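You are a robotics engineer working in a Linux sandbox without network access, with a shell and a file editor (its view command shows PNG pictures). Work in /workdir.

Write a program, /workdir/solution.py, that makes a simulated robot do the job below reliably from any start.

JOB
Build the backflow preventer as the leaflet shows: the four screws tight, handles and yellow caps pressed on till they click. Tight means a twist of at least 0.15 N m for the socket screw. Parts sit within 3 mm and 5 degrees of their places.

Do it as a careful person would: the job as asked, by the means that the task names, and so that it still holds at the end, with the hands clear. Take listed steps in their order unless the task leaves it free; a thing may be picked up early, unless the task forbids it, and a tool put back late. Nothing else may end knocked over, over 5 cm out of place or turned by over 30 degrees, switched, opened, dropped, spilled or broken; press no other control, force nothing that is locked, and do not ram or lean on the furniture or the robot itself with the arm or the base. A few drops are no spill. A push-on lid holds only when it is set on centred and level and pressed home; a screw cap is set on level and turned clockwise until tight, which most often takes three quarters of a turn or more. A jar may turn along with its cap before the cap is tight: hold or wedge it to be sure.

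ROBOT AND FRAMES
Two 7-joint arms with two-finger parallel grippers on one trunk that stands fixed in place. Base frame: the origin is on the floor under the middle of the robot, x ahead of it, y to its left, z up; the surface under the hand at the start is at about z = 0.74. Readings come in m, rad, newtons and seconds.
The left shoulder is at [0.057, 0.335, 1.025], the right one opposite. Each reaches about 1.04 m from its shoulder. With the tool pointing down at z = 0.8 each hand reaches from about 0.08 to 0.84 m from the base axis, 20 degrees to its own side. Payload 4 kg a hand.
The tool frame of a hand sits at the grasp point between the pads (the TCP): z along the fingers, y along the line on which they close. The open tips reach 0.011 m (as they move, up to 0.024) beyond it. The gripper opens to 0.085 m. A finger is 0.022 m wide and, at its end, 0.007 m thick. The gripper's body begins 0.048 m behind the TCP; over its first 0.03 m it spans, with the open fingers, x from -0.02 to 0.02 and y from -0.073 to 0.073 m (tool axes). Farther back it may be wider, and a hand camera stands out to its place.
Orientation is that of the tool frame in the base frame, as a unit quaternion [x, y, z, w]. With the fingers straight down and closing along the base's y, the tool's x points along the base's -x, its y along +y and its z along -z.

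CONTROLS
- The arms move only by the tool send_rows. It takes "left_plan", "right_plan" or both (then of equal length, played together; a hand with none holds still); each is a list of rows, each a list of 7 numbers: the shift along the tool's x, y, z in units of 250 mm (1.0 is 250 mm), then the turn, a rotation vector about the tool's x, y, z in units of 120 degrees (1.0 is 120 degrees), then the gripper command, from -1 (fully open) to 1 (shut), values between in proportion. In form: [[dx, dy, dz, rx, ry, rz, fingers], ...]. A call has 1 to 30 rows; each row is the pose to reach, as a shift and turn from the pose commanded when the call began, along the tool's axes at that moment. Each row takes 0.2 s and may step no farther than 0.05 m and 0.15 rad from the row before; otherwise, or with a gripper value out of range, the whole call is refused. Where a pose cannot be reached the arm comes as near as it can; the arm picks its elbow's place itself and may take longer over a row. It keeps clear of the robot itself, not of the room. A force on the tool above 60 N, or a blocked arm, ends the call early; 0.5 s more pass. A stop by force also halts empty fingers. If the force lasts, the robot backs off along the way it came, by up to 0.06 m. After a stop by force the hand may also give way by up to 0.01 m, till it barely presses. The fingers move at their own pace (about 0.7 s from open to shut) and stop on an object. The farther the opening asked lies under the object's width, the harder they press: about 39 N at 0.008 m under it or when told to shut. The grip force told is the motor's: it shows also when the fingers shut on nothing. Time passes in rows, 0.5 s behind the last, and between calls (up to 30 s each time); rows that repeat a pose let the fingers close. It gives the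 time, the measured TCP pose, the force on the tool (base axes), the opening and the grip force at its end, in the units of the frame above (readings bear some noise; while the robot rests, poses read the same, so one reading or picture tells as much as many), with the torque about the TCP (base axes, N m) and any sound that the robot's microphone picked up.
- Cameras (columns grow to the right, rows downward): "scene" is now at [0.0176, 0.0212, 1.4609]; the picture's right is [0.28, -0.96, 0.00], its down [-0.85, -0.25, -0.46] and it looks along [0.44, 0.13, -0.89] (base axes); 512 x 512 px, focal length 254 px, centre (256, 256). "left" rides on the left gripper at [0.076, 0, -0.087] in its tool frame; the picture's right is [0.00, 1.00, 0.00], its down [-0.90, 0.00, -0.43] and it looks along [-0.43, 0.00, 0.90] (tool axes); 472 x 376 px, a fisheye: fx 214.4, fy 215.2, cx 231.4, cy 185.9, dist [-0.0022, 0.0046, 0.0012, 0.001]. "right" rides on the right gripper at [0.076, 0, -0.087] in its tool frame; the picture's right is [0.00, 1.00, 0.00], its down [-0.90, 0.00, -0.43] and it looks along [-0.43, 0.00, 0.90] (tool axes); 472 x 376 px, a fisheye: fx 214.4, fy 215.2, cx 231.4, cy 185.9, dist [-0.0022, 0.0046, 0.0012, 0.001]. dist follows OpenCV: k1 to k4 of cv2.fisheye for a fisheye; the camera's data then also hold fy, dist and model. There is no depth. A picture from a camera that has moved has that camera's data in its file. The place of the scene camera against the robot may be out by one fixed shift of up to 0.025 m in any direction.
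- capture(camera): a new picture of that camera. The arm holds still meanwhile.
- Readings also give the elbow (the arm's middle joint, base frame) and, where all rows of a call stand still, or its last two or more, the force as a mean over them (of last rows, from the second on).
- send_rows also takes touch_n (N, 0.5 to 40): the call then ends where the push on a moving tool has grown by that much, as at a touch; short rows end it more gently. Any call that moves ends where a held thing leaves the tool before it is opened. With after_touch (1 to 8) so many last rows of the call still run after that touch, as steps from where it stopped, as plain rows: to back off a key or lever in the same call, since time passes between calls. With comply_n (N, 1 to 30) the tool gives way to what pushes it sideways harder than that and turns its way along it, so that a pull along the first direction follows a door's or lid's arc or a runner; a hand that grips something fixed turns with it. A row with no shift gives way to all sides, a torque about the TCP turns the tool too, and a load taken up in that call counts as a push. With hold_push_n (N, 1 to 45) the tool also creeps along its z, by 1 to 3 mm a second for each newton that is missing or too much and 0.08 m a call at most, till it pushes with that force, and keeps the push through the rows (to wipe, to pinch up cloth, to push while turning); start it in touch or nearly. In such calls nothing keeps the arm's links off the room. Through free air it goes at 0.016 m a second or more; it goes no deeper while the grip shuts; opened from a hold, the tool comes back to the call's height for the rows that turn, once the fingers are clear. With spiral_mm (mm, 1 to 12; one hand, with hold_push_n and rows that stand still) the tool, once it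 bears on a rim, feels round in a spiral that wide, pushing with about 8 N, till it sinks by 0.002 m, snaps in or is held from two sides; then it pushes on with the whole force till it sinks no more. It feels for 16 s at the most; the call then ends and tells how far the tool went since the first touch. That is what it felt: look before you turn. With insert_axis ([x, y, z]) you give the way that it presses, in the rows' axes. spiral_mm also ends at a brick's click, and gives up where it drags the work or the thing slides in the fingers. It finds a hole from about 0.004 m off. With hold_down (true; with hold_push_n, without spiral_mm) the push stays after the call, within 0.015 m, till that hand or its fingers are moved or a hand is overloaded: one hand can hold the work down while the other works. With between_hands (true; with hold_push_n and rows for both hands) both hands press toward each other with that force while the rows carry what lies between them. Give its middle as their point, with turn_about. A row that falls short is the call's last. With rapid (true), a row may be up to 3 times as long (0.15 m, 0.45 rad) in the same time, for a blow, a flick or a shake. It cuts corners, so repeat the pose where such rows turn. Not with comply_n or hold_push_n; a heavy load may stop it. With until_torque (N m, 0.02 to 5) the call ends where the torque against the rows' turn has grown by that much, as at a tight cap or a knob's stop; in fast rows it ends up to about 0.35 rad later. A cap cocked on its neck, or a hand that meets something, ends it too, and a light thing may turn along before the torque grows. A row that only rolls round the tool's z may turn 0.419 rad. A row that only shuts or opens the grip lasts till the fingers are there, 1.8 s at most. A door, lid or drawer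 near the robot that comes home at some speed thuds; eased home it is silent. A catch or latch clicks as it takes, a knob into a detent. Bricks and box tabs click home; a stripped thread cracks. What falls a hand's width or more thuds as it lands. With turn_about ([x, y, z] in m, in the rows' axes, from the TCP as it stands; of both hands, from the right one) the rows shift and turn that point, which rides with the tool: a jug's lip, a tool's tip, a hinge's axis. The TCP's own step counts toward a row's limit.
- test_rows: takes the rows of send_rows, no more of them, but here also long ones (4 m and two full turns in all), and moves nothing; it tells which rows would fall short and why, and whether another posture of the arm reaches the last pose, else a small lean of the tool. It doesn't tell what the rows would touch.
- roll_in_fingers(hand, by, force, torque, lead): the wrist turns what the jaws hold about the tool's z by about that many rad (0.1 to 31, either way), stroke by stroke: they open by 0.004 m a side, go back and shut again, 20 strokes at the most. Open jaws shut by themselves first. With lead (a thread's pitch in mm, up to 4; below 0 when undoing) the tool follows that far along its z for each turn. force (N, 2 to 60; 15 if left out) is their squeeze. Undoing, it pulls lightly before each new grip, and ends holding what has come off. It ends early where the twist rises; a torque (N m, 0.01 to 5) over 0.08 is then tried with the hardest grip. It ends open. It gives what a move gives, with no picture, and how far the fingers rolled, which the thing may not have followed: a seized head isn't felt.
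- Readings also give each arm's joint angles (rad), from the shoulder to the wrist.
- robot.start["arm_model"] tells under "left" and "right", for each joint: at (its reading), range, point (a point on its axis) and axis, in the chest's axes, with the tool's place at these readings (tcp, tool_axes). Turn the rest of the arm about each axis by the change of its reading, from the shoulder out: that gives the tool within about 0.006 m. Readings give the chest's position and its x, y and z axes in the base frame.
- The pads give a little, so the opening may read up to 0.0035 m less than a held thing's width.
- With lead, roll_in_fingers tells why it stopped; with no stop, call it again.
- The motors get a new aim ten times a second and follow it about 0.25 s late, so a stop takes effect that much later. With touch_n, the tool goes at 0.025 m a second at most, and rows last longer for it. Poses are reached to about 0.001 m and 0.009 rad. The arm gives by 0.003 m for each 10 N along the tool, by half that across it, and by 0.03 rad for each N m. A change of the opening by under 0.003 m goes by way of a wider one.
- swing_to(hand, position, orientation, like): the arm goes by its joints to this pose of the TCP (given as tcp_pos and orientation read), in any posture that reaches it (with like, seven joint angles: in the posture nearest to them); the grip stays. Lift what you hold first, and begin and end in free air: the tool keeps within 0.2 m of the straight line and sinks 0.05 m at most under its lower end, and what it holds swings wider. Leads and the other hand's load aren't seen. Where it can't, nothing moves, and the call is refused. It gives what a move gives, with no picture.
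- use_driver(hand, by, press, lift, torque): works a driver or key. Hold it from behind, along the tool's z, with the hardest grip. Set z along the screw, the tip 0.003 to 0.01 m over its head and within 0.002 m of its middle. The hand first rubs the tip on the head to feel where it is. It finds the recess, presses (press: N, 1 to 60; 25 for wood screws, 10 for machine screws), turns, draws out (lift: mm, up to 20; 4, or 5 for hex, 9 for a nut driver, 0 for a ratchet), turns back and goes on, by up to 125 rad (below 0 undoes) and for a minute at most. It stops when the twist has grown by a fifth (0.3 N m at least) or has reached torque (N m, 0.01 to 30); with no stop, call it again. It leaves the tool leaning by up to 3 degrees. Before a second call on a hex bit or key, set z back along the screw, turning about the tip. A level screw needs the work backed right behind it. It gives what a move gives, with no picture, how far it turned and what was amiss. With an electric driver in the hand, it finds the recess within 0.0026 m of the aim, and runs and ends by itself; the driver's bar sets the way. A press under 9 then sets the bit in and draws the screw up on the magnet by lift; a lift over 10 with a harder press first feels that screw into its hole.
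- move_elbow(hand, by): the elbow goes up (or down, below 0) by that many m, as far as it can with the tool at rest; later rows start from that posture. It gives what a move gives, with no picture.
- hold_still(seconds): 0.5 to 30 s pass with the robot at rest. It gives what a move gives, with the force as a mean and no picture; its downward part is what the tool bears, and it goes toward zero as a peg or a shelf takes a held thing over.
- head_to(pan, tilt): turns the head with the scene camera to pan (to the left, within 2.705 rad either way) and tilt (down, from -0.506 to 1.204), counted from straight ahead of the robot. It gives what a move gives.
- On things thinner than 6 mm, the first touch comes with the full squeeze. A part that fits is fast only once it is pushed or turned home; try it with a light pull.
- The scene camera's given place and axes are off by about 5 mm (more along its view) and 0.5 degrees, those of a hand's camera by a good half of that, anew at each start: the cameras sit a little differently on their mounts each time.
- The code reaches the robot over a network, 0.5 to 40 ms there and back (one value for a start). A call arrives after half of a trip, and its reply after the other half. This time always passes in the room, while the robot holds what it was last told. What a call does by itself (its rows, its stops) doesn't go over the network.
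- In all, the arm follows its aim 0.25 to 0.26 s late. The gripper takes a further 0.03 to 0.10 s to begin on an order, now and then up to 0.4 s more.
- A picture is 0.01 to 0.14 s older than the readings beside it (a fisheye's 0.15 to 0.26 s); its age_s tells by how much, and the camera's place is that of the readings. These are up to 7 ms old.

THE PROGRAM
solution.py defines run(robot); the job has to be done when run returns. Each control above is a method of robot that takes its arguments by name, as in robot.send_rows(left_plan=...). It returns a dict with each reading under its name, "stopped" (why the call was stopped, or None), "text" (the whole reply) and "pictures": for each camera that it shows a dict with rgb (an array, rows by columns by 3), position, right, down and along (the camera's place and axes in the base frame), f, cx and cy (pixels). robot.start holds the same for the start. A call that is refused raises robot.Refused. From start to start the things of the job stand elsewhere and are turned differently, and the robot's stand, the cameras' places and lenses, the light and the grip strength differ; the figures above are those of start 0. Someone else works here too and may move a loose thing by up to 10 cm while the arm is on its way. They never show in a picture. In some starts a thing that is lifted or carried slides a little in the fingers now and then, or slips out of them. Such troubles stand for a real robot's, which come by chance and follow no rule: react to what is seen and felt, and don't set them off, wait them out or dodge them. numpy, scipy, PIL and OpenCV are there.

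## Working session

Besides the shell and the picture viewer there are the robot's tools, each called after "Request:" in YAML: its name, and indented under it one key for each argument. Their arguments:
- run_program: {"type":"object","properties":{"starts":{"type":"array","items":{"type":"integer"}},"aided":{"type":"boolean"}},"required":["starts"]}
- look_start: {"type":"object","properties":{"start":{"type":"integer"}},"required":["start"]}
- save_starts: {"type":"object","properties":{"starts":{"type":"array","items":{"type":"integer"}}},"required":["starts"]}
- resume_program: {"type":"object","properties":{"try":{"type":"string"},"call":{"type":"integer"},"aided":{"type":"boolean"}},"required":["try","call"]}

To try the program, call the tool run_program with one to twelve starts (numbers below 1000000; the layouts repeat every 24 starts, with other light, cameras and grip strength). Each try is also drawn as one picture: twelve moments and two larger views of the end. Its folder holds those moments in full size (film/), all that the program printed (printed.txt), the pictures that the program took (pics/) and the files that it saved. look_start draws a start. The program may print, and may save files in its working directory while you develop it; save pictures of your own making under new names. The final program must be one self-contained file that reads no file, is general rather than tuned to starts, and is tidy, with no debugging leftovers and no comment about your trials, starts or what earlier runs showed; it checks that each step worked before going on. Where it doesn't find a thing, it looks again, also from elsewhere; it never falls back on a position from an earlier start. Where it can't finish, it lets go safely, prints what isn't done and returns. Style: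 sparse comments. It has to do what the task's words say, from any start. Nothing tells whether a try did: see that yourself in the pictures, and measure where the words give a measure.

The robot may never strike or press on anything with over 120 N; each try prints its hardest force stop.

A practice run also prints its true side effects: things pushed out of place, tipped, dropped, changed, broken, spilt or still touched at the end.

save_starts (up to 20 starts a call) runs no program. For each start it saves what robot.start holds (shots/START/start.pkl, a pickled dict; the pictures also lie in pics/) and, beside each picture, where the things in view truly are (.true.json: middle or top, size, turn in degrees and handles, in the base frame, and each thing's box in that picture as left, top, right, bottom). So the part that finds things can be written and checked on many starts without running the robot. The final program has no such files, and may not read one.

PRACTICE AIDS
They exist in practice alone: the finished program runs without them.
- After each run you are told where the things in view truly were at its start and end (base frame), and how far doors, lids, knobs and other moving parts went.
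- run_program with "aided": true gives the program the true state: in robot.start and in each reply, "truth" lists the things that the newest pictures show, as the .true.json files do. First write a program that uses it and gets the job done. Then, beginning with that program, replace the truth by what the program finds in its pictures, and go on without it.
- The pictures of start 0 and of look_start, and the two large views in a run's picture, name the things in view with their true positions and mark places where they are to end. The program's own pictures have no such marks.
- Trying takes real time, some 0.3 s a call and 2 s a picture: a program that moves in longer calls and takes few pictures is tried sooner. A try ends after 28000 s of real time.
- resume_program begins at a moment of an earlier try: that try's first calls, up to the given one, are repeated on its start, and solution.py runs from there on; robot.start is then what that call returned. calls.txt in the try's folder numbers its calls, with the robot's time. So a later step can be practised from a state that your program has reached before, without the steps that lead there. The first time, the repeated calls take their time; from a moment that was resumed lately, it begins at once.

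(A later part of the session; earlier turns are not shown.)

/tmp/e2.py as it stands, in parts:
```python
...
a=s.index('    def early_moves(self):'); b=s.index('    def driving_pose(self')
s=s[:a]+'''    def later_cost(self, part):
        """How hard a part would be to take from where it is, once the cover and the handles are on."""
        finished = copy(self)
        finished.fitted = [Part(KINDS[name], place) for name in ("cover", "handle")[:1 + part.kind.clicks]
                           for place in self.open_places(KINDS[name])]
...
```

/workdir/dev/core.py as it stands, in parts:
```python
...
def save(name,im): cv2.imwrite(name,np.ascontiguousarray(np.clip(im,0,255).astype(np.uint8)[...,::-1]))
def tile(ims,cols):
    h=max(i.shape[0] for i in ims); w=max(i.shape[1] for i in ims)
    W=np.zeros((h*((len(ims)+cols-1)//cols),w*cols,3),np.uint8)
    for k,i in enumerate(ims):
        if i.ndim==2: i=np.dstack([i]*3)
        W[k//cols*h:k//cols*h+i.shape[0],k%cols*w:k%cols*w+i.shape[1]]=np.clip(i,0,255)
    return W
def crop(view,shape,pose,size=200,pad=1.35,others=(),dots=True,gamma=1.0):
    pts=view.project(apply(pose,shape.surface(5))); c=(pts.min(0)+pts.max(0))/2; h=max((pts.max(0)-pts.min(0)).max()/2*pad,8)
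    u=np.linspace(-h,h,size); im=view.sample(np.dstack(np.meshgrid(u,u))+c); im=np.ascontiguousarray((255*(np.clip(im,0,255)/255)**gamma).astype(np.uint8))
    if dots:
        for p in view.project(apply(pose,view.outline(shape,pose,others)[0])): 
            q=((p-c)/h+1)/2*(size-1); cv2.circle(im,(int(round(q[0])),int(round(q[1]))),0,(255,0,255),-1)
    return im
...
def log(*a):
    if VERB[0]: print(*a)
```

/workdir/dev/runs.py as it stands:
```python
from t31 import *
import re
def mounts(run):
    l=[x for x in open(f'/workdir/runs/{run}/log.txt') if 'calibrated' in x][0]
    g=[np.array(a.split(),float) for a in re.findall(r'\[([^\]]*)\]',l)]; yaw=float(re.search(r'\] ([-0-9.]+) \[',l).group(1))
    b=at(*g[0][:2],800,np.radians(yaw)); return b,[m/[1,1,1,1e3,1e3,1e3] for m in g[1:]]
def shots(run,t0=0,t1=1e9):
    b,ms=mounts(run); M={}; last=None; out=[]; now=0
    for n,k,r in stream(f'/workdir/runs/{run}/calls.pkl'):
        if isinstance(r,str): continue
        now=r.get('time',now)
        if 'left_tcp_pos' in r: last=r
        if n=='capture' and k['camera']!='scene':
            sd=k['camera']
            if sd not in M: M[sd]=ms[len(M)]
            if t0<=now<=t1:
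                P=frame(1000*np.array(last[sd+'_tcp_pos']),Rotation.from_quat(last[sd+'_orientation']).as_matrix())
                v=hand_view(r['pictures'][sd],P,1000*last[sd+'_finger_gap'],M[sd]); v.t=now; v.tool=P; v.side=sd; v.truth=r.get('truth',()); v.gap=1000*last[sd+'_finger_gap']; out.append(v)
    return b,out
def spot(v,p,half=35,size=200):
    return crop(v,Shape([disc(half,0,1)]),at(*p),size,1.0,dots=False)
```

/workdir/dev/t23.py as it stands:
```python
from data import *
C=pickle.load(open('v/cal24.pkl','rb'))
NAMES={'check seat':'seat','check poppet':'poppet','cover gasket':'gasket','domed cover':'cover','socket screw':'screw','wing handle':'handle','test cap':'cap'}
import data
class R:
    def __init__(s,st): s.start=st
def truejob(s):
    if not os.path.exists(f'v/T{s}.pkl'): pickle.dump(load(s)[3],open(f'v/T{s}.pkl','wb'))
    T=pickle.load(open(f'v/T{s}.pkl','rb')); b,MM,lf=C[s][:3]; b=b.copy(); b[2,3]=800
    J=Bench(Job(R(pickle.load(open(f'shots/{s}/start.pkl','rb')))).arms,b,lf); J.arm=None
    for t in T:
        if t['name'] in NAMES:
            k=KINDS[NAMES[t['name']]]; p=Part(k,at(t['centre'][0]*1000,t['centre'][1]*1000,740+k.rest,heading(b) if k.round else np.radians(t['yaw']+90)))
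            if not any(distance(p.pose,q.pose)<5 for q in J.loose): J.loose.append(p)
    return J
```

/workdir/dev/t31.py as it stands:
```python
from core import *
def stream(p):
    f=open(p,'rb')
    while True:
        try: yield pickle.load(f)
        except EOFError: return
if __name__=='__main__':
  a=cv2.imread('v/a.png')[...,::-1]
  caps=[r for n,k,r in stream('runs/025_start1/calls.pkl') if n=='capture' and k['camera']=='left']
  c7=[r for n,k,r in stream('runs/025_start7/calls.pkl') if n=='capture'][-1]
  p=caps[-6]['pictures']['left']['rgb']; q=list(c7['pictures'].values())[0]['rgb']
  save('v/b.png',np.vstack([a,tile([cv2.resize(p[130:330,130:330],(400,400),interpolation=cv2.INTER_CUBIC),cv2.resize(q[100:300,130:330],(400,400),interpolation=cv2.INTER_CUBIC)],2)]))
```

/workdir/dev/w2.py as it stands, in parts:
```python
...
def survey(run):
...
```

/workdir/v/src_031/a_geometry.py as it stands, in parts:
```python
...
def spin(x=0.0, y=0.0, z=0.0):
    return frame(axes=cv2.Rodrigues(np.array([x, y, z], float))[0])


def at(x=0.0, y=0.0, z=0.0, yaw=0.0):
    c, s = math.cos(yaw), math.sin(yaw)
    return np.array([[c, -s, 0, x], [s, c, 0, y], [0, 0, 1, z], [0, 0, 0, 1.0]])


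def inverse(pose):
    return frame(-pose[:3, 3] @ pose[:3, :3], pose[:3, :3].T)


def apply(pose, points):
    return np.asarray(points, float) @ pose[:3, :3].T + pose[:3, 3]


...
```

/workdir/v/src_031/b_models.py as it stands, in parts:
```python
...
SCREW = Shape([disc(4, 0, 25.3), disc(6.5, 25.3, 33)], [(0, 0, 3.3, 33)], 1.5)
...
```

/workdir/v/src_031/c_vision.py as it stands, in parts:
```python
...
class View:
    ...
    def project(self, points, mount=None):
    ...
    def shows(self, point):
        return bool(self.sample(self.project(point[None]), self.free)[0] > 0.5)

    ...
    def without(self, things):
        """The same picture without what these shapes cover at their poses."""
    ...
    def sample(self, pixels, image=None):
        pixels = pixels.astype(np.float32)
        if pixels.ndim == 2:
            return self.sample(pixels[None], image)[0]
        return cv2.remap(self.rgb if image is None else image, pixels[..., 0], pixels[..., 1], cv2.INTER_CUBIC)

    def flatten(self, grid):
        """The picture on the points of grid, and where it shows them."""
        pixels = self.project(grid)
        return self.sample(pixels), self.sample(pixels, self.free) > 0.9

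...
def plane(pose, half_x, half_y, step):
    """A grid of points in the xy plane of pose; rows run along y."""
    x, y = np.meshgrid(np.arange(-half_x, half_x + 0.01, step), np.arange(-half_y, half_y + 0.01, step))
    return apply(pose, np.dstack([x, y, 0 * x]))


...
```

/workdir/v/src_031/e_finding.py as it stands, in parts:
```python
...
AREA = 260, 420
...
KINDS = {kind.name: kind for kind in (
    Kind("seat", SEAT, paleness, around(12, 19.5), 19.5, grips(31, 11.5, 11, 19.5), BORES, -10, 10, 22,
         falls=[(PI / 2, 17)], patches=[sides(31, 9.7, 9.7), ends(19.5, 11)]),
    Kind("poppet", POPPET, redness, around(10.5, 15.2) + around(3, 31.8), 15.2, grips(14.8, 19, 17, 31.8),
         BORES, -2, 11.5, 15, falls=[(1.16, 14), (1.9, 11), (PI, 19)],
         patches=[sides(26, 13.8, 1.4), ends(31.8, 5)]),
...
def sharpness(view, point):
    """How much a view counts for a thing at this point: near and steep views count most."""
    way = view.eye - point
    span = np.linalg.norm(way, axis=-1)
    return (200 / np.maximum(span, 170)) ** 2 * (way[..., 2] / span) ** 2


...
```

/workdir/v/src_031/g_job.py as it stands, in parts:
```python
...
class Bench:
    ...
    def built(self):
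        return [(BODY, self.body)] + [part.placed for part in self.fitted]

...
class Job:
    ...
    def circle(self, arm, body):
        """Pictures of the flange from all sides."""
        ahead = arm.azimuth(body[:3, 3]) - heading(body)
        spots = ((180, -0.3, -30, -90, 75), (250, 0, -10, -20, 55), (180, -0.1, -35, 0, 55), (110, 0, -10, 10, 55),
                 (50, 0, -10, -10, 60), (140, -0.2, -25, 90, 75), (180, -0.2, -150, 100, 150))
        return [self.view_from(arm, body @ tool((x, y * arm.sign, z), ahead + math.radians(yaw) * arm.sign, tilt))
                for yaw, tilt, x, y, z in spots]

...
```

```bash
cd /workdir; export OMP_NUM_THREADS=1 OPENBLAS_NUM_THREADS=1; awk '$1>722 && $1<728' runs/031_start58/log.txt | cut -c1-400 | head -8; grep "#259 \|#260 " runs/031_start58/log.txt | cut -c180-500; cat > dev/c15.py <<'E'
from runs import *
ims=[]
b,V=shots('031_start58',590,730)
print([v.t for v in V])
for v in [V[0]]+V[-7:]: ims.append(np.ascontiguousarray(v.rgb.astype(np.uint8))[20:340,60:400])
save('v/a.png',tile(ims,4))
E
timeout 300 python3 dev/c15.py
```

```text
 722.7 #326     . send_rows l 9 {'touch_n': 7} [ 547.  -217.9  836.4] gap 27.6 grip 0.1 F [-0.3, -0.5, -0.3] T [-0.02, 0.02, -0.01] q [ 0.82  1.   -0.07  0.98  0.1   0.87 -0.12] 
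 725.5 #327     . send_rows l 11 {'touch_n': 5} [ 557.3 -225.2  792.4] gap 27.4 grip 0.1 F [-0.3, 3.4, -0.4] T [0.05, -0.01, -0.02] q [ 0.82  1.08 -0.07  0.94  0.1   0.82 -0.12] stopped in row 11 (left hand): the force on the tool changed by as much as was asked; the commanded pose now lies on the row's line, as far along as the tool got
 725.5 #327    contact [-0.3  3.4 -0.4] [ 0.05 -0.01 -0.02] [11.42 21.17 15.47]
 727.3 #328     . send_rows l 6  [ 549.3 -222.6  822.1] gap 27.8 grip 0.0 F [-0.4, 0.4, 1.2] T [-0.01, -0.03, -0.02] q [ 0.82  1.02 -0.07  0.97  0.1   0.85 -0.12] 
 727.3 #328 TROUBLE something is in the hand's way @1372
ed in row 8 (right hand): the force on the tool changed by as much as was asked; the commanded pose now lies on the row's line, as far along as the tool got
topped in row 3 (right hand): the force on the tool changed by as much as was asked; the commanded pose now lies on the row's line, as far along as the tool got
[592.5, 602.7, 604.5, 606.8, 608.6, 610.9, 613.0, 614.9, 617.2, 657.8, 668.6, 676.8, 686.2, 686.2]
```

View /workdir/v/a.png

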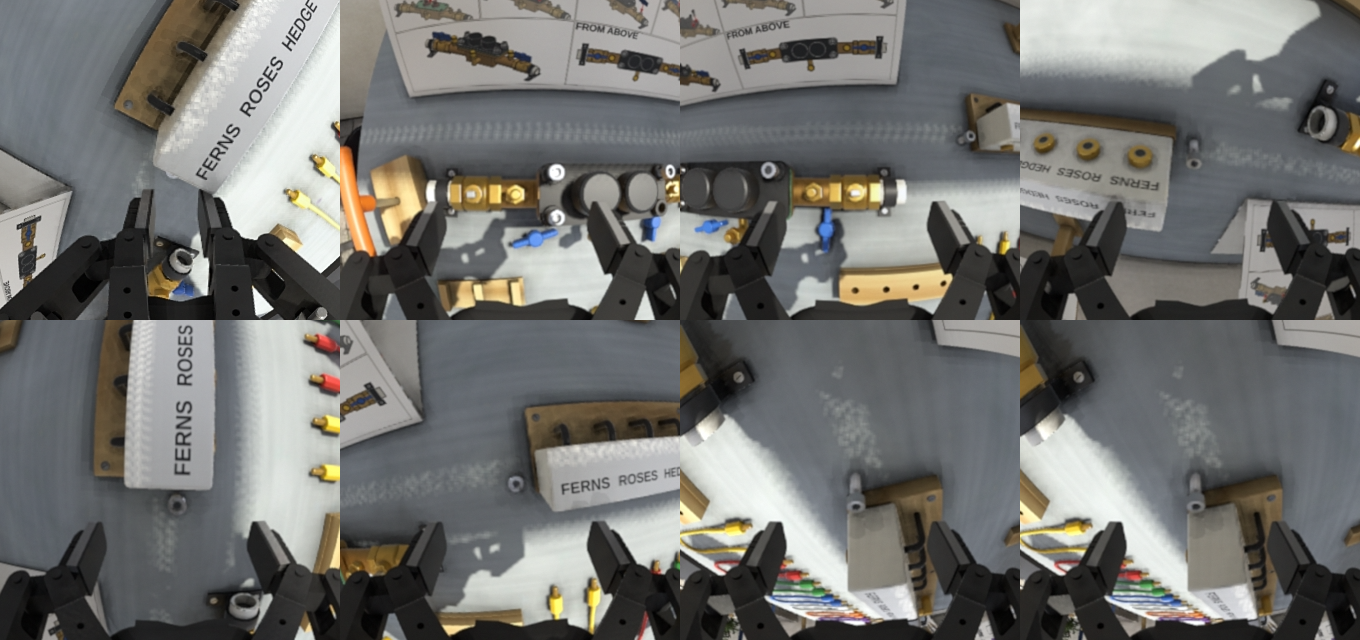

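```bash
cd /workdir; export OMP_NUM_THREADS=1 OPENBLAS_NUM_THREADS=1; for r in runs/*_start10 runs/*_start34 runs/031_start58; do echo $r; grep -h "PLAN screw" $r/log.txt 2>/dev/null| grep -- "-27" | cut -c1-110 | head -2; done; awk '$1>255 && $1<272' runs/031_start52/log.txt | cut -c1-130; grep SIGHT runs/031_start52/log.txt; cat > dev/c15.py <<'E'
from runs import *
ims=[]
b,V=shots('031_start52',272,410)
print([v.t for v in V])
for v in V[3:7]+V[8:12]: ims.append(spot(v,(510,155,789),110,340))
save('v/a.png',tile(ims,4))
E
timeout 300 python3 dev/c15.py
```

```text
runs/016_start10
runs/018_start10
runs/027_start10
runs/029_start10
runs/026_start34
 440.1 #257 PLAN screw right cost 6.3 tilt 0.00 w 13+14 [  65.06 -271.43  -60.  ] -> [-18. -58.  -1.]
 456.1 #265 PLAN screw right cost 9.7 tilt 0.45 w 13+14 [  65.08 -271.26  -60.  ] -> [-18. -58.  -1.]
runs/031_start58
 536.5 #255 PLAN screw right cost 6.2 tilt 0.15 w 13+14 [  64.89 -271.62  -60.  ] -> [-18. -58.  -1.] tilt 0.1
 556.8 #265 PLAN screw right cost 5.5 tilt 0.00 w 13+14 [  64.89 -271.62  -60.  ] -> [-18. -58.  -1.] tilt 0.0
 257.6 #135     . send_rows l 11 {'touch_n': 5} [449.1 315.7 776.6] gap 69.8 grip 0.0 F [-0.3, -0.1, 0.2] T [0.0, -0.04, 0.01] q [
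 258.4 #136     . send_rows l 1  [450.3 314.4 777.2] gap 69.8 grip 0.1 F [-0.4, -0.4, -0.6] T [0.02, 0.03, -0.03] q [ 0.27  0.64  
 259.1 #137     . send_rows l 1  [450.3 315.5 775.9] gap 69.8 grip 0.0 F [-0.3, 0.5, 0.8] T [-0.01, -0.01, 0.03] q [ 0.25  0.64  0
 260.5 #138     . send_rows l 1  [450.2 315.6 776.1] gap 55.9 grip 33.4 F [-0.3, 0.7, -0.2] T [0.01, -0.01, 0.03] q [ 0.25  0.64  
 262.4 #139     . send_rows l 7  [450.1 314.1 825.5] gap 55.9 grip 33.4 F [-0.1, 0.0, -0.3] T [0.04, -0.01, -0.02] q [ 0.34  0.54 
 264.0 #140     . send_rows l 5  [449.3 314.8 900. ] gap 55.9 grip 33.3 F [-0.2, 0.1, 0.4] T [-0.02, -0.01, 0.0] q [ 0.4   0.39  0
 267.9 #141     . send_rows l 20  [524.6 135.5 871.9] gap 0.0 grip 25.1 F [-0.5, -1.4, 0.6] T [0.07, -0.02, 0.01] q [ 0.33  0.64 -
 269.3 #142     . send_rows l 1  [525.2 136.5 871.6] gap 63.1 grip 0.0 F [-1.1, 0.3, -0.3] T [0.02, 0.0, -0.02] q [ 0.33  0.64 -0.
 269.3 #142 TROUBLE the gasket slipped out of the fingers @492
 270.3 #143     . hold_still r 0 {'seconds': 0.5} [ 398.2 -578.2  999.6] gap 38.4 grip 0.0 F [0.1, -0.3, 0.1] T [-0.01, 0.02, -0.0
 271.3 #144     . hold_still r 0 {'seconds': 0.5} [ 398.2 -578.2  999.6] gap 38.4 grip 0.2 F [0.6, -0.4, 0.3] T [-0.01, -0.01, 0.0
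 288.9 #161 SIGHTING gasket 0.32 [510.56 154.53 788.23] [-0.59  0.02  0.81] @969
 348.6 #179 SIGHTING gasket 0.16 [509.21 165.22 837.82] [0.83 0.28 0.48] @1108
 454.3 #216 SIGHTING gasket 0.33 [510.74 154.73 789.15] [-0.55  0.17  0.81] @1500
 565.0 #252 SIGHTING gasket 0.35 [510.04 154.81 790.13] [-0.6   0.15  0.79] @1728
[275.2, 277.2, 279.2, 281.0, 283.0, 285.0, 286.7, 288.9, 328.0, 334.8, 341.7, 348.6, 348.6, 389.7, 394.5, 399.3, 404.3, 404.3]
```

View /workdir/v/a.png

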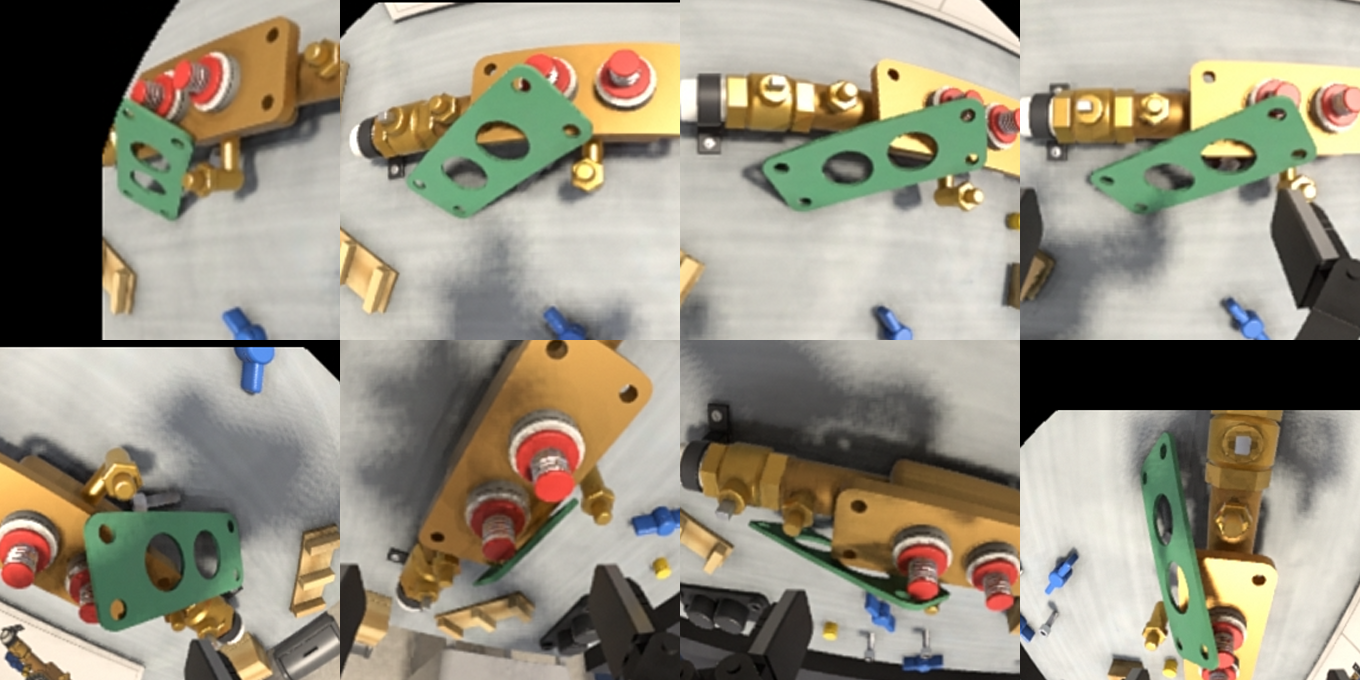

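```bash
cd /workdir; cat src/c_vision.py; sed -n 1,204p src/a_geometry.py | grep -n "^def \|^class \|    def " 
```

```text
# ---------------------------------------------------------------- pictures

class View:
    """A picture with its camera. The mount holds the camera's error: shift, then turn."""

    def __init__(self, picture, mount=np.zeros(6)):
        left, _, right = np.linalg.svd(np.array([picture[k] for k in ("right", "down", "along")]).T)
        self.given = frame(1000 * np.array(picture["position"]), left @ right)
        self.rgb = np.asarray(picture["rgb"], np.float32)
        self.focal = np.array([picture["f"], picture.get("fy", picture["f"])])
        self.centre = np.array([picture["cx"], picture["cy"]])
        self.fisheye = picture["dist"] if picture.get("model") == "fisheye" else None
        self.mount, self.blockers = mount, []
        self.free = self.inside(np.dstack(np.indices(self.rgb.shape[:2])[::-1])).astype(np.float32)

    def camera(self, mount=None):
        mount = self.mount if mount is None else mount
        return self.given @ shifted(spin(*mount[3:]), mount[:3])

    @property
    def eye(self):
        return self.camera()[:3, 3]

    def project(self, points, mount=None):
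        q = apply(inverse(self.camera(mount)), points)
        if self.fisheye is None:
            scale = 1 / np.maximum(q[..., 2], 1)
        else:
            radius = np.maximum(np.hypot(q[..., 0], q[..., 1]), 1e-9)
            angle = np.arctan2(radius, q[..., 2])
            scale = angle * np.polyval([*self.fisheye[::-1], 1], angle ** 2) / radius
        return q[..., :2] * scale[..., None] * self.focal + self.centre

    def inside(self, pixels):
        height, width = self.rgb.shape[:2]
        within = (np.abs(pixels - (width / 2, height / 2)) < (width / 2 - 4, height / 2 - 4)).all(-1)
        return within & ((self.fisheye is None) | (np.linalg.norm(pixels - self.centre, axis=-1) < 225))

    def shows(self, point):
        return bool(self.sample(self.project(point[None]), self.free)[0] > 0.5)

    @cached_property
    def white(self):
        """The colour of the table: the median of the greyish pixels."""
        pixels = self.rgb[::3, ::3][self.free[::3, ::3] > 0]
        return np.median(pixels[np.ptp(pixels, axis=1) <= 0.35 * pixels.max(1)], 0)

    @cached_property
    def field(self):
        field = edge_field(self.rgb)
        return np.dstack([field.real, field.imag]).astype(np.float32)

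    def without(self, things):
        """The same picture without what these shapes cover at their poses."""
        covered = np.zeros(self.free.shape, np.uint8)
        for shape, pose in things:
            for prism in shape.prisms:
                levels = np.linspace(prism[5], prism[6], 2 + int((prism[6] - prism[5]) / 2))
                for polygon in self.project(apply(pose, rim(*prism[:5], 0, 3)[0] + levels[:, None, None] * UP)):
                    cv2.fillPoly(covered, [polygon.round().astype(np.int32)], 1)
        view = copy(self)
        view.free, view.blockers = self.free * (1 - cv2.dilate(covered, np.ones((3, 3)))), self.blockers + things
        return view

    def sample(self, pixels, image=None):
        pixels = pixels.astype(np.float32)
        if pixels.ndim == 2:
            return self.sample(pixels[None], image)[0]
        return cv2.remap(self.rgb if image is None else image, pixels[..., 0], pixels[..., 1], cv2.INTER_CUBIC)

    def flatten(self, grid):
        """The picture on the points of grid, and where it shows them."""
        pixels = self.project(grid)
        return self.sample(pixels), self.sample(pixels, self.free) > 0.9

    def outline(self, shape, pose, others=()):
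        """The edges of the placed shape that this picture can show, in the shape's own frame."""
        eye = self.eye
        points, tangents = shape.outline(apply(inverse(pose), eye))
        world = apply(pose, points)
        seen = self.inside(self.project(world))
        for other, place in [*self.blockers, *others]:
            back = inverse(place)
            seen[seen] = ~other.hides(apply(back, world[seen]), apply(back, eye))
        return points[seen], tangents[seen]

    def trace(self, pose, points, tangents):
        pixels = self.project(apply(pose, points))
        along = self.project(apply(pose, points + 0.1 * tangents)) - pixels
        return pixels, along / np.maximum(np.linalg.norm(along, axis=-1, keepdims=True), 1e-9)

    def agreement(self, pixels, along):
        """From -1 to 1: whether the picture has an edge at these pixels that runs this way."""
        field = self.sample(pixels, self.field)
        return field[..., 0] * (along[..., 1] ** 2 - along[..., 0] ** 2) - 2 * field[..., 1] * along.prod(-1)

    def edges(self, pose, points, tangents, reach):
        """For each point: the edge found across it within reach px, its normal and a weight."""
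        pixels, along = self.trace(pose, points, tangents)
        normal = along[:, ::-1] * (1, -1)
        way = np.arange(-reach - 1.5, reach + 1.51, 0.25)
        across = pixels[:, None] + way[:, None] * normal[:, None]
        profile = sum(self.sample(across + side * along[:, None]) for side in (-0.8, 0, 0.8)) / 3
        slope = 4 * np.linalg.norm(ndimage.gaussian_filter1d(profile, 2.0, axis=1, order=1), axis=2)
        peak = np.zeros(slope.shape, bool)
        peak[:, 6:-6] = (slope[:, 6:-6] >= slope[:, 5:-7]) & (slope[:, 6:-6] > slope[:, 7:-5])
        best = np.argmax(peak * np.sqrt(slope) * np.exp(-0.5 * (way / reach) ** 2), 1).clip(1, len(way) - 2)
        before, top, after = (slope[np.arange(len(best)), best + k] for k in (-1, 0, 1))
        offset = way[best] + 0.25 * np.clip(0.5 * (before - after) / np.minimum(before - 2 * top + after, -1e-6), -1, 1)
        weight = peak.any(1) * (top > 5) * np.minimum(top / 25, 1)
        return pixels + offset[:, None] * normal, normal, weight


def plane(pose, half_x, half_y, step):
    """A grid of points in the xy plane of pose; rows run along y."""
    x, y = np.meshgrid(np.arange(-half_x, half_x + 0.01, step), np.arange(-half_y, half_y + 0.01, step))
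    return apply(pose, np.dstack([x, y, 0 * x]))


def edge_field(image, blur=0.8):
    """Edge direction as a doubled angle, of length up to one whatever the contrast."""
    image = np.log(np.maximum(image, 0) + 25)
    slope = (ndimage.gaussian_filter(image, (blur, blur, 0), (0, 1, 0))
             + 1j * ndimage.gaussian_filter(image, (blur, blur, 0), (1, 0, 0)))
    return (slope ** 2).sum(2) / ((np.abs(slope) ** 2).sum(2) + (0.05 / blur) ** 2)


def stencil(points, values, step):
    half = int(np.abs(points[:, :2]).max() / step) + 2
    kernel = np.zeros((2 * half + 1, 2 * half + 1), complex)
    column, row = np.round(points[:, :2] / step).astype(int).T + half
    np.add.at(kernel, (row, column), values / len(points))
    return kernel


def edge_match(field, points, tangents, step):
    """How well level edges, centred on each cell in turn, agree with a flattened edge field."""
    kernel = stencil(points, -(tangents[:, 0] + 1j * tangents[:, 1]) ** 2, step)
    return sum(cv2.filter2D(part(field).astype(np.float32), -1, part(kernel).astype(np.float32),
                            borderType=cv2.BORDER_CONSTANT) for part in (np.real, np.imag))


def fit(views, shape, place, spread, reaches, others=(), mount=None):
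    """Finds the numbers for which the shape at place(numbers) lies on the edges in the views.

    spread says how far from zero each may be; with mount, the last six correct the camera."""
    scale = np.diag(np.array(spread, float))[:, np.flatnonzero(spread)]
    scaled = np.zeros(scale.shape[1])
    for reach in reaches:
        pose = place(scale @ scaled)
        found = []
        for view in views:
            points, tangents = view.outline(shape, pose, others)
            if len(points):
                found.append((view, points, *view.edges(pose, points, tangents, reach)))

        def errors(trial):
            moved = place(scale @ trial)
            camera = None if mount is None else (scale @ trial)[-6:]
            return np.concatenate([weight * ((view.project(apply(moved, points), camera) - edge) * normal).sum(1)
                                   for view, points, edge, normal, weight in found] + [0.3 * trial])

        scaled = least_squares(errors, scaled, loss="cauchy", f_scale=max(0.3, reach / 5), max_nfev=8).x
        if mount is not None:
            mount[:] = (scale @ scaled)[-6:]
    return scale @ scaled
25:class Failed(Exception):
29:class Lost(Failed):
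35:def frame(position=(0, 0, 0), axes=np.eye(3)):
41:def spin(x=0.0, y=0.0, z=0.0):
45:def at(x=0.0, y=0.0, z=0.0, yaw=0.0):
50:def inverse(pose):
54:def apply(pose, points):
58:def shifted(pose, by):
62:def turned(pose, point, turn):
67:def wrapped(angle):
71:def heading(pose):
75:def lean(pose):
80:def angle_between(a, b):
84:def distance(a, b):
93:def disc(radius, low, high, x=0, y=0):
97:def slab(half_x, half_y, low, high, x=0, y=0, corner=0):
101:def rim(x, y, half_x, half_y, corner, z, step):
119:class Shape:
122:    def __init__(self, prisms, holes=(), step=2.0):
128:    def signed_distance(self, points):
136:    def clearance(self, points):
141:    def may_be_near(self, columns, limit):
153:    def hides(self, points, eye):
166:    def rims(self):
171:    def hull(self):
175:    def lowest(self, pose):
178:    def outline(self, eye):
194:    def surface(self, step=3.0):
```

```bash
cd /workdir; export OMP_NUM_THREADS=1 OPENBLAS_NUM_THREADS=1; sed -n 86,204p src/a_geometry.py; cat dev/core.py | head -40; cat > dev/s1.py <<'E'
from w2 import *
def relief(views, area, step=3, heights=np.arange(0,131,4)):
    greys=[np.log(v.rgb.mean(2)+12) for v in views]
    scores=[]
    for h in heights:
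        grid=plane(area@at(z=h),*AREA,step); total=squares=count=0
        for v,g in zip(views,greys):
            px=v.project(grid); seen=cv2.erode((v.sample(px,v.free)>0.9).astype(np.float32),np.ones((3,3)))*(sharpness(v,grid)>0.08)
            im=v.sample(px,g); d=ndimage.gaussian_filter(im,0.7)-ndimage.gaussian_filter(im,2)
            d=seen*d/np.sqrt(ndimage.gaussian_filter(d*d,2.5)+0.0002)
            total,squares,count=total+d,squares+d*d,count+seen
        scores.append(ndimage.gaussian_filter((total**2-squares)/np.maximum(count*(count-1),8),2.5))
    scores=np.array(scores); return scores.max(0),heights[scores.argmax(0)],grid
if __name__=='__main__':
  ims=[]
  for run in sys.argv[1:]:
    B=survey(run); V=shots(run,0,B.t0+0.1)[1]; V=V[:15]+V[-1:]
    V=[v.without(B.built()) for v in V[:8]]
    t0=time.time(); s,h,grid=relief(V,B.area); print(run,time.time()-t0,flush=True)
    im=cv2.applyColorMap((h*1.95).astype(np.uint8),cv2.COLORMAP_JET)[...,::-1]*np.clip((s-0.1)/0.3,0,1)[...,None]
    a=V[3].flatten(plane(B.area,*AREA,3))[0]
    ims+= [cv2.resize(np.clip(x,0,255).astype(np.uint8),None,fx=2,fy=2,interpolation=cv2.INTER_NEAREST) for x in (im,)]
  save('v/a.png',tile(ims,4))
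E
timeout 550 python3 dev/s1.py 031_start58 031_start48 031_start50 031_start55
```

```text
# ---------------------------------------------------------------- shapes

RAY_STEPS = 1.2 * 1.28 ** np.arange(19)


def disc(radius, low, high, x=0, y=0):
    return x, y, radius, radius, radius, low, high


def slab(half_x, half_y, low, high, x=0, y=0, corner=0):
    return x, y, half_x, half_y, corner, low, high


def rim(x, y, half_x, half_y, corner, z, step):
    """Points and tangents along a level rectangle with rounded corners."""
    points, tangents = [], []
    for k, (sx, sy) in enumerate(((1, 1), (-1, 1), (-1, -1), (1, -1))):
        centre = np.array([x + sx * (half_x - corner), y + sy * (half_y - corner), z])
        count = math.ceil(corner * PI / 2 / step)
        for a in (k + (np.arange(count) + 0.5) / max(count, 1)) * PI / 2:
            points.append(centre + corner * np.array([math.cos(a), math.sin(a), 0]))
            tangents.append([-math.sin(a), math.cos(a), 0])
        a, length = (k + 1) * PI / 2, 2 * ((half_x, half_y)[k % 2] - corner)
        out, along = np.array([math.cos(a), math.sin(a), 0]), np.array([-math.sin(a), math.cos(a), 0])
        count = math.ceil(length / step)
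        for s in (np.arange(count) + 0.5) / max(count, 1) * length:
            points.append(centre + corner * out + s * along)
            tangents.append(along)
    return np.array(points), np.array(tangents)


class Shape:
    """A union of upright prisms. Holes are circles (x, y, radius, z) on their faces."""

    def __init__(self, prisms, holes=(), step=2.0):
        self.prisms, self.holes, self.step = np.array(prisms, float), list(holes), step
        x, y, half_x, half_y, _, low, high = self.prisms.T
        self.box = np.min([x - half_x, y - half_y, low], 1), np.max([x + half_x, y + half_y, high], 1)
        self._widths = {}

    def signed_distance(self, points):
        x, y, half_x, half_y, corner, low, high = self.prisms.T
        dx = np.abs(points[..., :1] - x) - half_x + corner
        dy = np.abs(points[..., 1:2] - y) - half_y + corner
        side = np.hypot(np.maximum(dx, 0), np.maximum(dy, 0)) + np.minimum(np.maximum(dx, dy), 0) - corner
        end = np.maximum(low - points[..., 2:], points[..., 2:] - high)
        return (np.hypot(np.maximum(side, 0), np.maximum(end, 0)) + np.minimum(np.maximum(side, end), 0)).min(-1)

    def clearance(self, points):
        """The signed distance, with the holes drilled through."""
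        return np.max([self.signed_distance(points)]
                      + [radius - np.hypot(*(points[:, :2] - (x, y)).T) for x, y, radius, _ in self.holes], 0)

    def may_be_near(self, columns, limit):
        """A quick test of points, given as columns, against the shape's width at their height."""
        x, y, half_x, half_y, _, low, high = self.prisms.T
        base = low.min() - limit - 2
        if limit not in self._widths:
            levels = np.arange(base, high.max() + limit + 4)[:, None]
            there = (levels > low - limit - 1) & (levels < high + limit)
            self._widths[limit] = [((np.abs(middle) + half + limit) * there).max(1).astype(np.float32)
                                   for middle, half in ((x, half_x), (y, half_y))]
        wide, deep = (widths.take((columns[2] - base).astype(int), mode="clip") for widths in self._widths[limit])
        return (np.abs(columns[0]) < wide) & (np.abs(columns[1]) < deep)

    def hides(self, points, eye):
        """Which points the shape covers as seen from eye."""
        rays = eye - points + 1e-9
        rays /= np.linalg.norm(rays, axis=1, keepdims=True)
        ends = [(corner - points) / rays for corner in self.box]
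        near, far = np.minimum(*ends).max(1, keepdims=True), np.maximum(*ends).min(1, keepdims=True)
        ray, step = np.nonzero((near < RAY_STEPS) & (RAY_STEPS < far))
        covered = np.zeros(len(points), bool)
        if len(ray):
            covered[ray[self.signed_distance(points[ray] + RAY_STEPS[step, None] * rays[ray]) < -0.05]] = True
        return covered

    @cached_property
    def rims(self):
        return ([rim(*p[:5], z, self.step) for p in self.prisms for z in p[5:]]
                + [rim(x, y, r, r, r, z, self.step) for x, y, r, z in self.holes])

    @cached_property
    def hull(self):
        points = self.surface(8)
        return points[ConvexHull(points).vertices]

    def lowest(self, pose):
        return (self.hull @ pose[2, :3]).min() + pose[2, 3]

    def outline(self, eye):
        """Points and tangents of the edges that show from eye."""
        pieces = list(self.rims)
        for x, y, half_x, half_y, radius, low, high in self.prisms:
            way, feet = eye[:2] - (x, y), []
            if half_x == half_y == radius < np.linalg.norm(way):
                angles = math.atan2(way[1], way[0]) + np.array([-1, 1]) * math.acos(radius / np.linalg.norm(way))
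                feet = [(x + radius * math.cos(a), y + radius * math.sin(a), 0) for a in angles]
            elif not radius:
                feet = [(x + a * half_x, y + b * half_y, 0) for a, b in product((-1, 1), repeat=2)]
            z = np.arange(low + 1, high - 0.5, self.step)
            pieces += [(foot + z[:, None] * UP, np.tile(UP, (len(z), 1))) for foot in feet]
        points, tangents = (np.vstack(p) for p in zip(*pieces))
        seen = (self.signed_distance(points) > -0.05) & ~self.hides(points, eye)
        return points[seen], tangents[seen]

    def surface(self, step=3.0):
        rings = []
        for x, y, half_x, half_y, corner, low, high in self.prisms:
            ring = rim(x, y, half_x, half_y, corner, 0, step)[0]
            ring = np.vstack([ring, [(x + a * half_x, y + b * half_y, 0) for a in (-1, 1) for b in (-1, 1)
                                     if not corner] or ring[:1]])
            rings += [ring + z * UP for z in np.linspace(low, high, 2 + int((high - low) / step / 1.5))]
            for share in np.arange(0, 1, 2 * step / min(half_x, half_y)):
                rings.append((ring[::2] - (x, y, 0)) * share + (x, y, high))
        points = np.vstack(rings)
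        return points[self.signed_distance(points) > -0.5]
import glob,pickle,time,json,sys
for _f in sorted(glob.glob('/workdir/src/*.py')): exec(compile(open(_f).read(),_f,'exec'),globals())
np.set_printoptions(precision=2,suppress=True,linewidth=170)
def save(name,im): cv2.imwrite(name,np.ascontiguousarray(np.clip(im,0,255).astype(np.uint8)[...,::-1]))
def tile(ims,cols):
    h=max(i.shape[0] for i in ims); w=max(i.shape[1] for i in ims)
    W=np.zeros((h*((len(ims)+cols-1)//cols),w*cols,3),np.uint8)
    for k,i in enumerate(ims):
        if i.ndim==2: i=np.dstack([i]*3)
        W[k//cols*h:k//cols*h+i.shape[0],k%cols*w:k%cols*w+i.shape[1]]=np.clip(i,0,255)
    return W
def crop(view,shape,pose,size=200,pad=1.35,others=(),dots=True,gamma=1.0):
    pts=view.project(apply(pose,shape.surface(5))); c=(pts.min(0)+pts.max(0))/2; h=max((pts.max(0)-pts.min(0)).max()/2*pad,8)
    u=np.linspace(-h,h,size); im=view.sample(np.dstack(np.meshgrid(u,u))+c); im=np.ascontiguousarray((255*(np.clip(im,0,255)/255)**gamma).astype(np.uint8))
    if dots:
        for p in view.project(apply(pose,view.outline(shape,pose,others)[0])): 
            q=((p-c)/h+1)/2*(size-1); cv2.circle(im,(int(round(q[0])),int(round(q[1]))),0,(255,0,255),-1)
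    return im
def label(im,t):
    im=np.ascontiguousarray(np.clip(im,0,255).astype(np.uint8)); cv2.putText(im,t,(2,11),0,0.38,(255,255,255),3); cv2.putText(im,t,(2,11),0,0.38,(200,0,0),1); return im
VERB=[0]
def log(*a):
    if VERB[0]: print(*a)
031_start58 3.5861079692840576
031_start48 3.7244322299957275
031_start50 3.6093811988830566
031_start55 4.3791184425354
```

View /workdir/v/a.png

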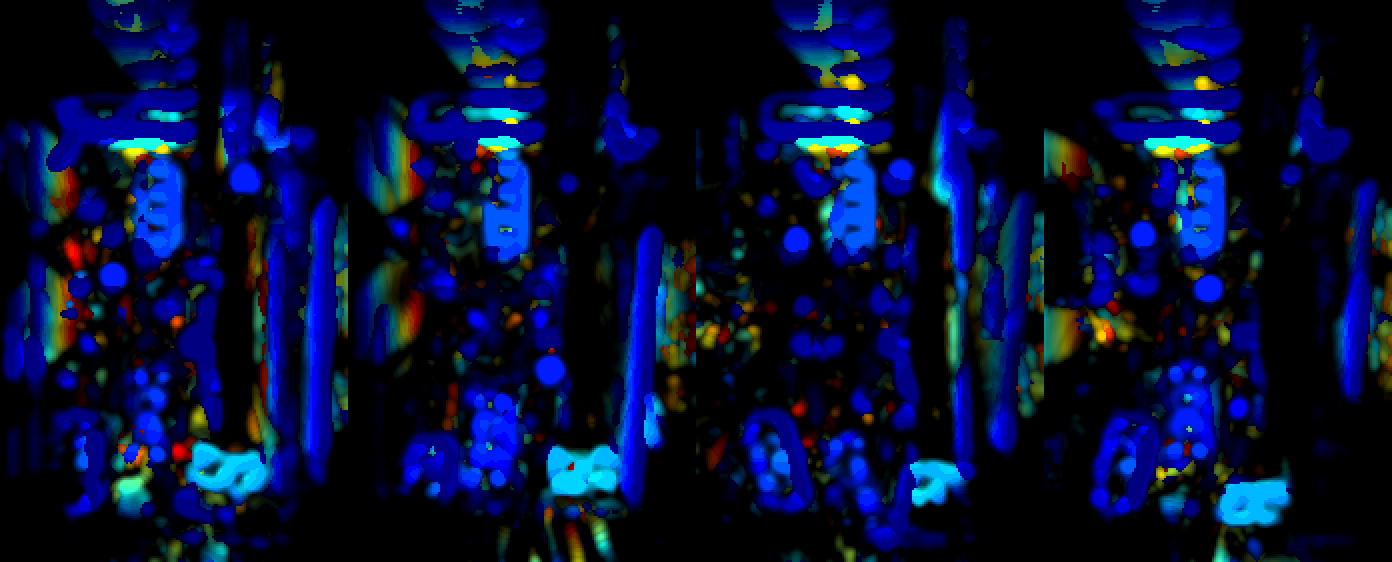

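```bash
cd /workdir; export OMP_NUM_THREADS=1 OPENBLAS_NUM_THREADS=1; cat > dev/s2.py <<'E'
from w2 import *
ims=[]
for run in ('031_start58','026_start34','031_start55'):
    try: B=survey(run)
    except Exception as e: print(run,e); continue
    V=shots(run,0,B.t0+0.1)[1]
    c=B.body@at(65,-290,-60)
    vs=sorted([v for v in V if v.shows(apply(c,(0,-20,40)))],key=lambda v:-sharpness(v,c[:3,3]))[:3]
    for v in vs: ims.append(spot(v,apply(c,(0,0,30)),90,330))
    im=np.zeros((330,330,3),np.uint8)
    for cloud,col in ((B.clutter,(255,160,0)),(B.unseen,(0,255,255))):
        for p in apply(inverse(c),cloud): cv2.circle(im,(int(165-p[1]*2),int(165-p[0]*2)),2 if col[0] else 1,col if p[2]<12 or not col[0] else (255,0,0),-1)
    cv2.circle(im,(int(165-18.4*2),165),13,(255,255,255),1)
    ims+= [im]*(4-len(vs))
save('v/a.png',tile(ims,4))
E
timeout 550 python3 dev/s2.py
```

```text
(no output)
```

View /workdir/v/a.png

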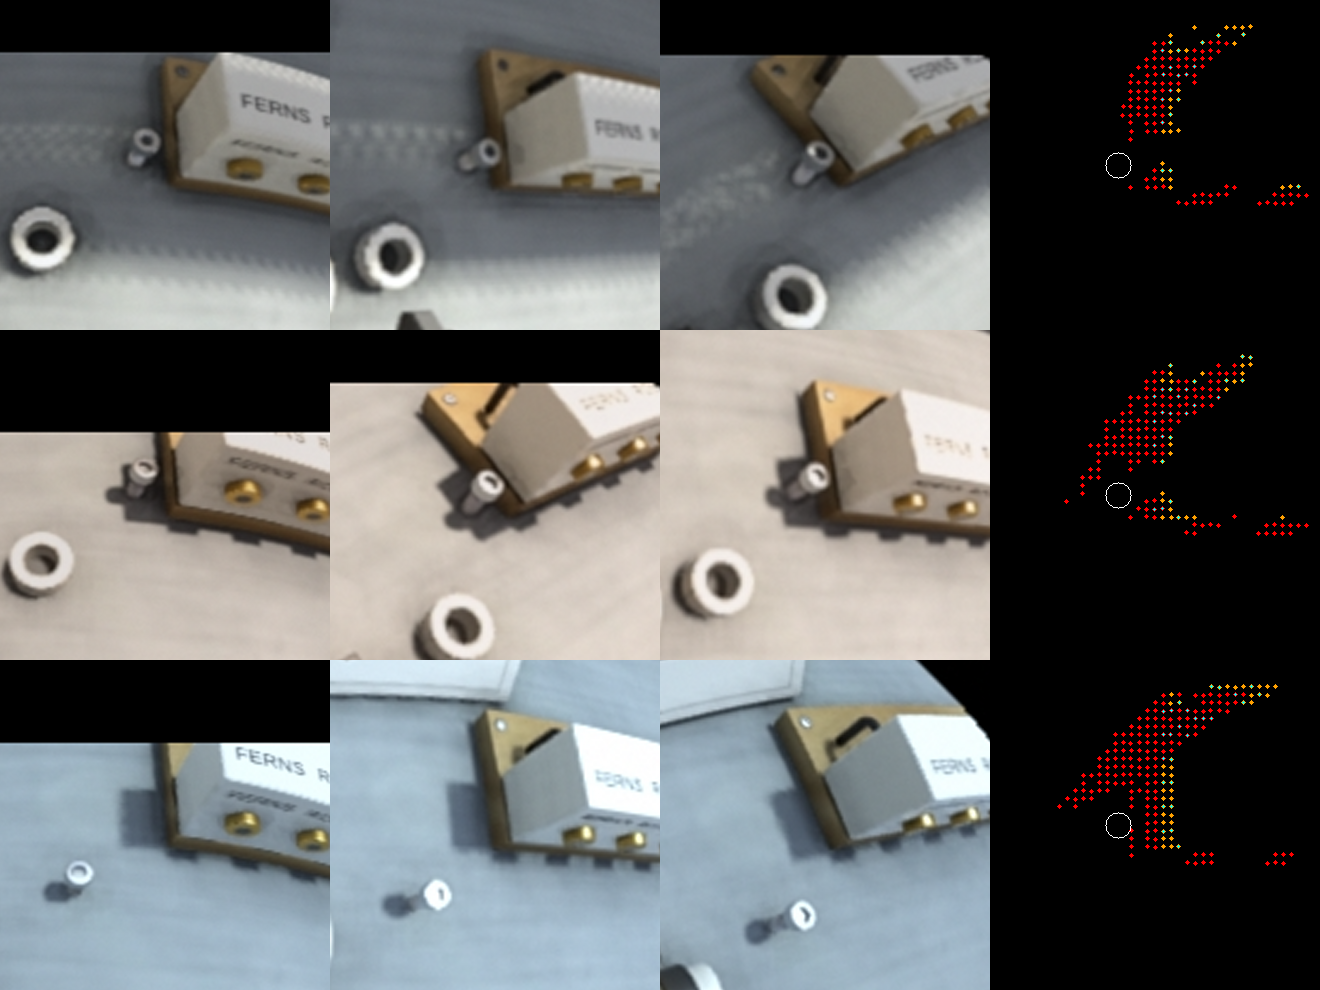

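```bash
cd /workdir; export OMP_NUM_THREADS=1 OPENBLAS_NUM_THREADS=1; for k in 48 49 54 55 57; do grep -B1 -h "is not where" runs/031_start$k/log.txt | cut -c1-100; grep -h "^ *[0-9.]* #[0-9]* EXAMINED" runs/031_start$k/log.txt | head -2| cut -c1-100; done; cat runs/031_start*/log.txt | grep "close look" | awk '{print $5}' | sort -n | head -24 | tr '\n' ' '; echo; cat runs/031_start*/log.txt | grep "   found" | awk '{print $5, $4}' | sort -n | head -30 | tr '\n' ';';  cat > dev/c15.py <<'E'
from runs import *
ims=[]
b,V=shots('031_start48',440,444); K=KINDS['cover']; p=at(260,381,740,np.radians(11))
ims+=[V[0].rgb,crop(V[0],K.shape,p,376)]
b,V=shots('031_start48',810,905)
v=max(V[:8],key=lambda v:sharpness(v,np.array([302,-181,756.]))); ims+=[spot(v,(302,-181,756),50,376)]
ims+=[crop(v,SCREW,at(493.2,262.1,744.9)@spin(y=-1.45)@at(z=-16.5),376,3) for v in V[8:11]]
save('v/a.png',tile(ims,3))
E
timeout 300 python3 dev/c15.py
```

```text
 244.4 #124    close look 0.00 [2.04 4.49] 0.0
 244.4 #124 TROUBLE the poppet is not where it was @470
--
 443.8 #207    close look 0.00 [-0.05 -1.45] -0.0
 443.8 #207 TROUBLE the cover is not where it was @1109
 336.2 #163 EXAMINED poppet 4 (array([301.75, -90.24, 755.9 ]), array([0., 0., 1.])) None @1041
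 544.6 #244 EXAMINED cover 3 (array([259.4 , 380.67, 755.5 ]), array([0., 0., 1.])) None @1589
 293.8 #150    close look 0.19 [-0.52 -0.66] -0.1
 293.8 #150 TROUBLE the cover is not where it was @551
 399.2 #190 EXAMINED cover 4 (array([307.39, 333.38, 755.5 ]), array([0., 0., 1.])) None @1322
1307.0 #597    close look 0.00 [-2.77  3.84] 0.0
1307.0 #597 TROUBLE the cap is not where it was @1804
1408.0 #636 EXAMINED cap 4 (array([261.9 ,  99.33, 747.8 ]), array([0., 0., 1.])) None @1962
1013.3 #434    close look 0.00 [-0.83  0.2 ] -1.3
1013.3 #434 TROUBLE the handle is not where it was @1300
1107.5 #471 EXAMINED handle 4 (array([324.41,  17.57, 749.15]), array([0., 0., 1.])) None @1514
 237.3 #89    close look 0.16 [ 7.51 -3.42] 0.0
 237.3 #89 TROUBLE the seat is not where it was @765
 185.2 #85 EXAMINED cap 4 (array([ 558.2 , -105.67,  747.8 ]), array([0., 0., 1.])) None @688
 335.4 #127 EXAMINED seat 4 (array([ 385.19, -109.96,  749.75]), array([0., 0., 1.])) None @1051
0.00 0.00 0.00 0.00 hidden 0.08 0.16 0.19 0.27 0.30 0.32 0.39 0.40 0.42 0.42 0.44 0.45 0.47 0.48 0.49 0.50 0.51 0.52 0.53 
in key;in key;in key;in key;in key;in key;in key;in key;in key;in key;in key;in key;in key;in key;in key;in key;in key;in key;in key;in key;in key;in key;in key;in key;in key;in key;in key;in key;0.29 screw;0.29 screw;
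```

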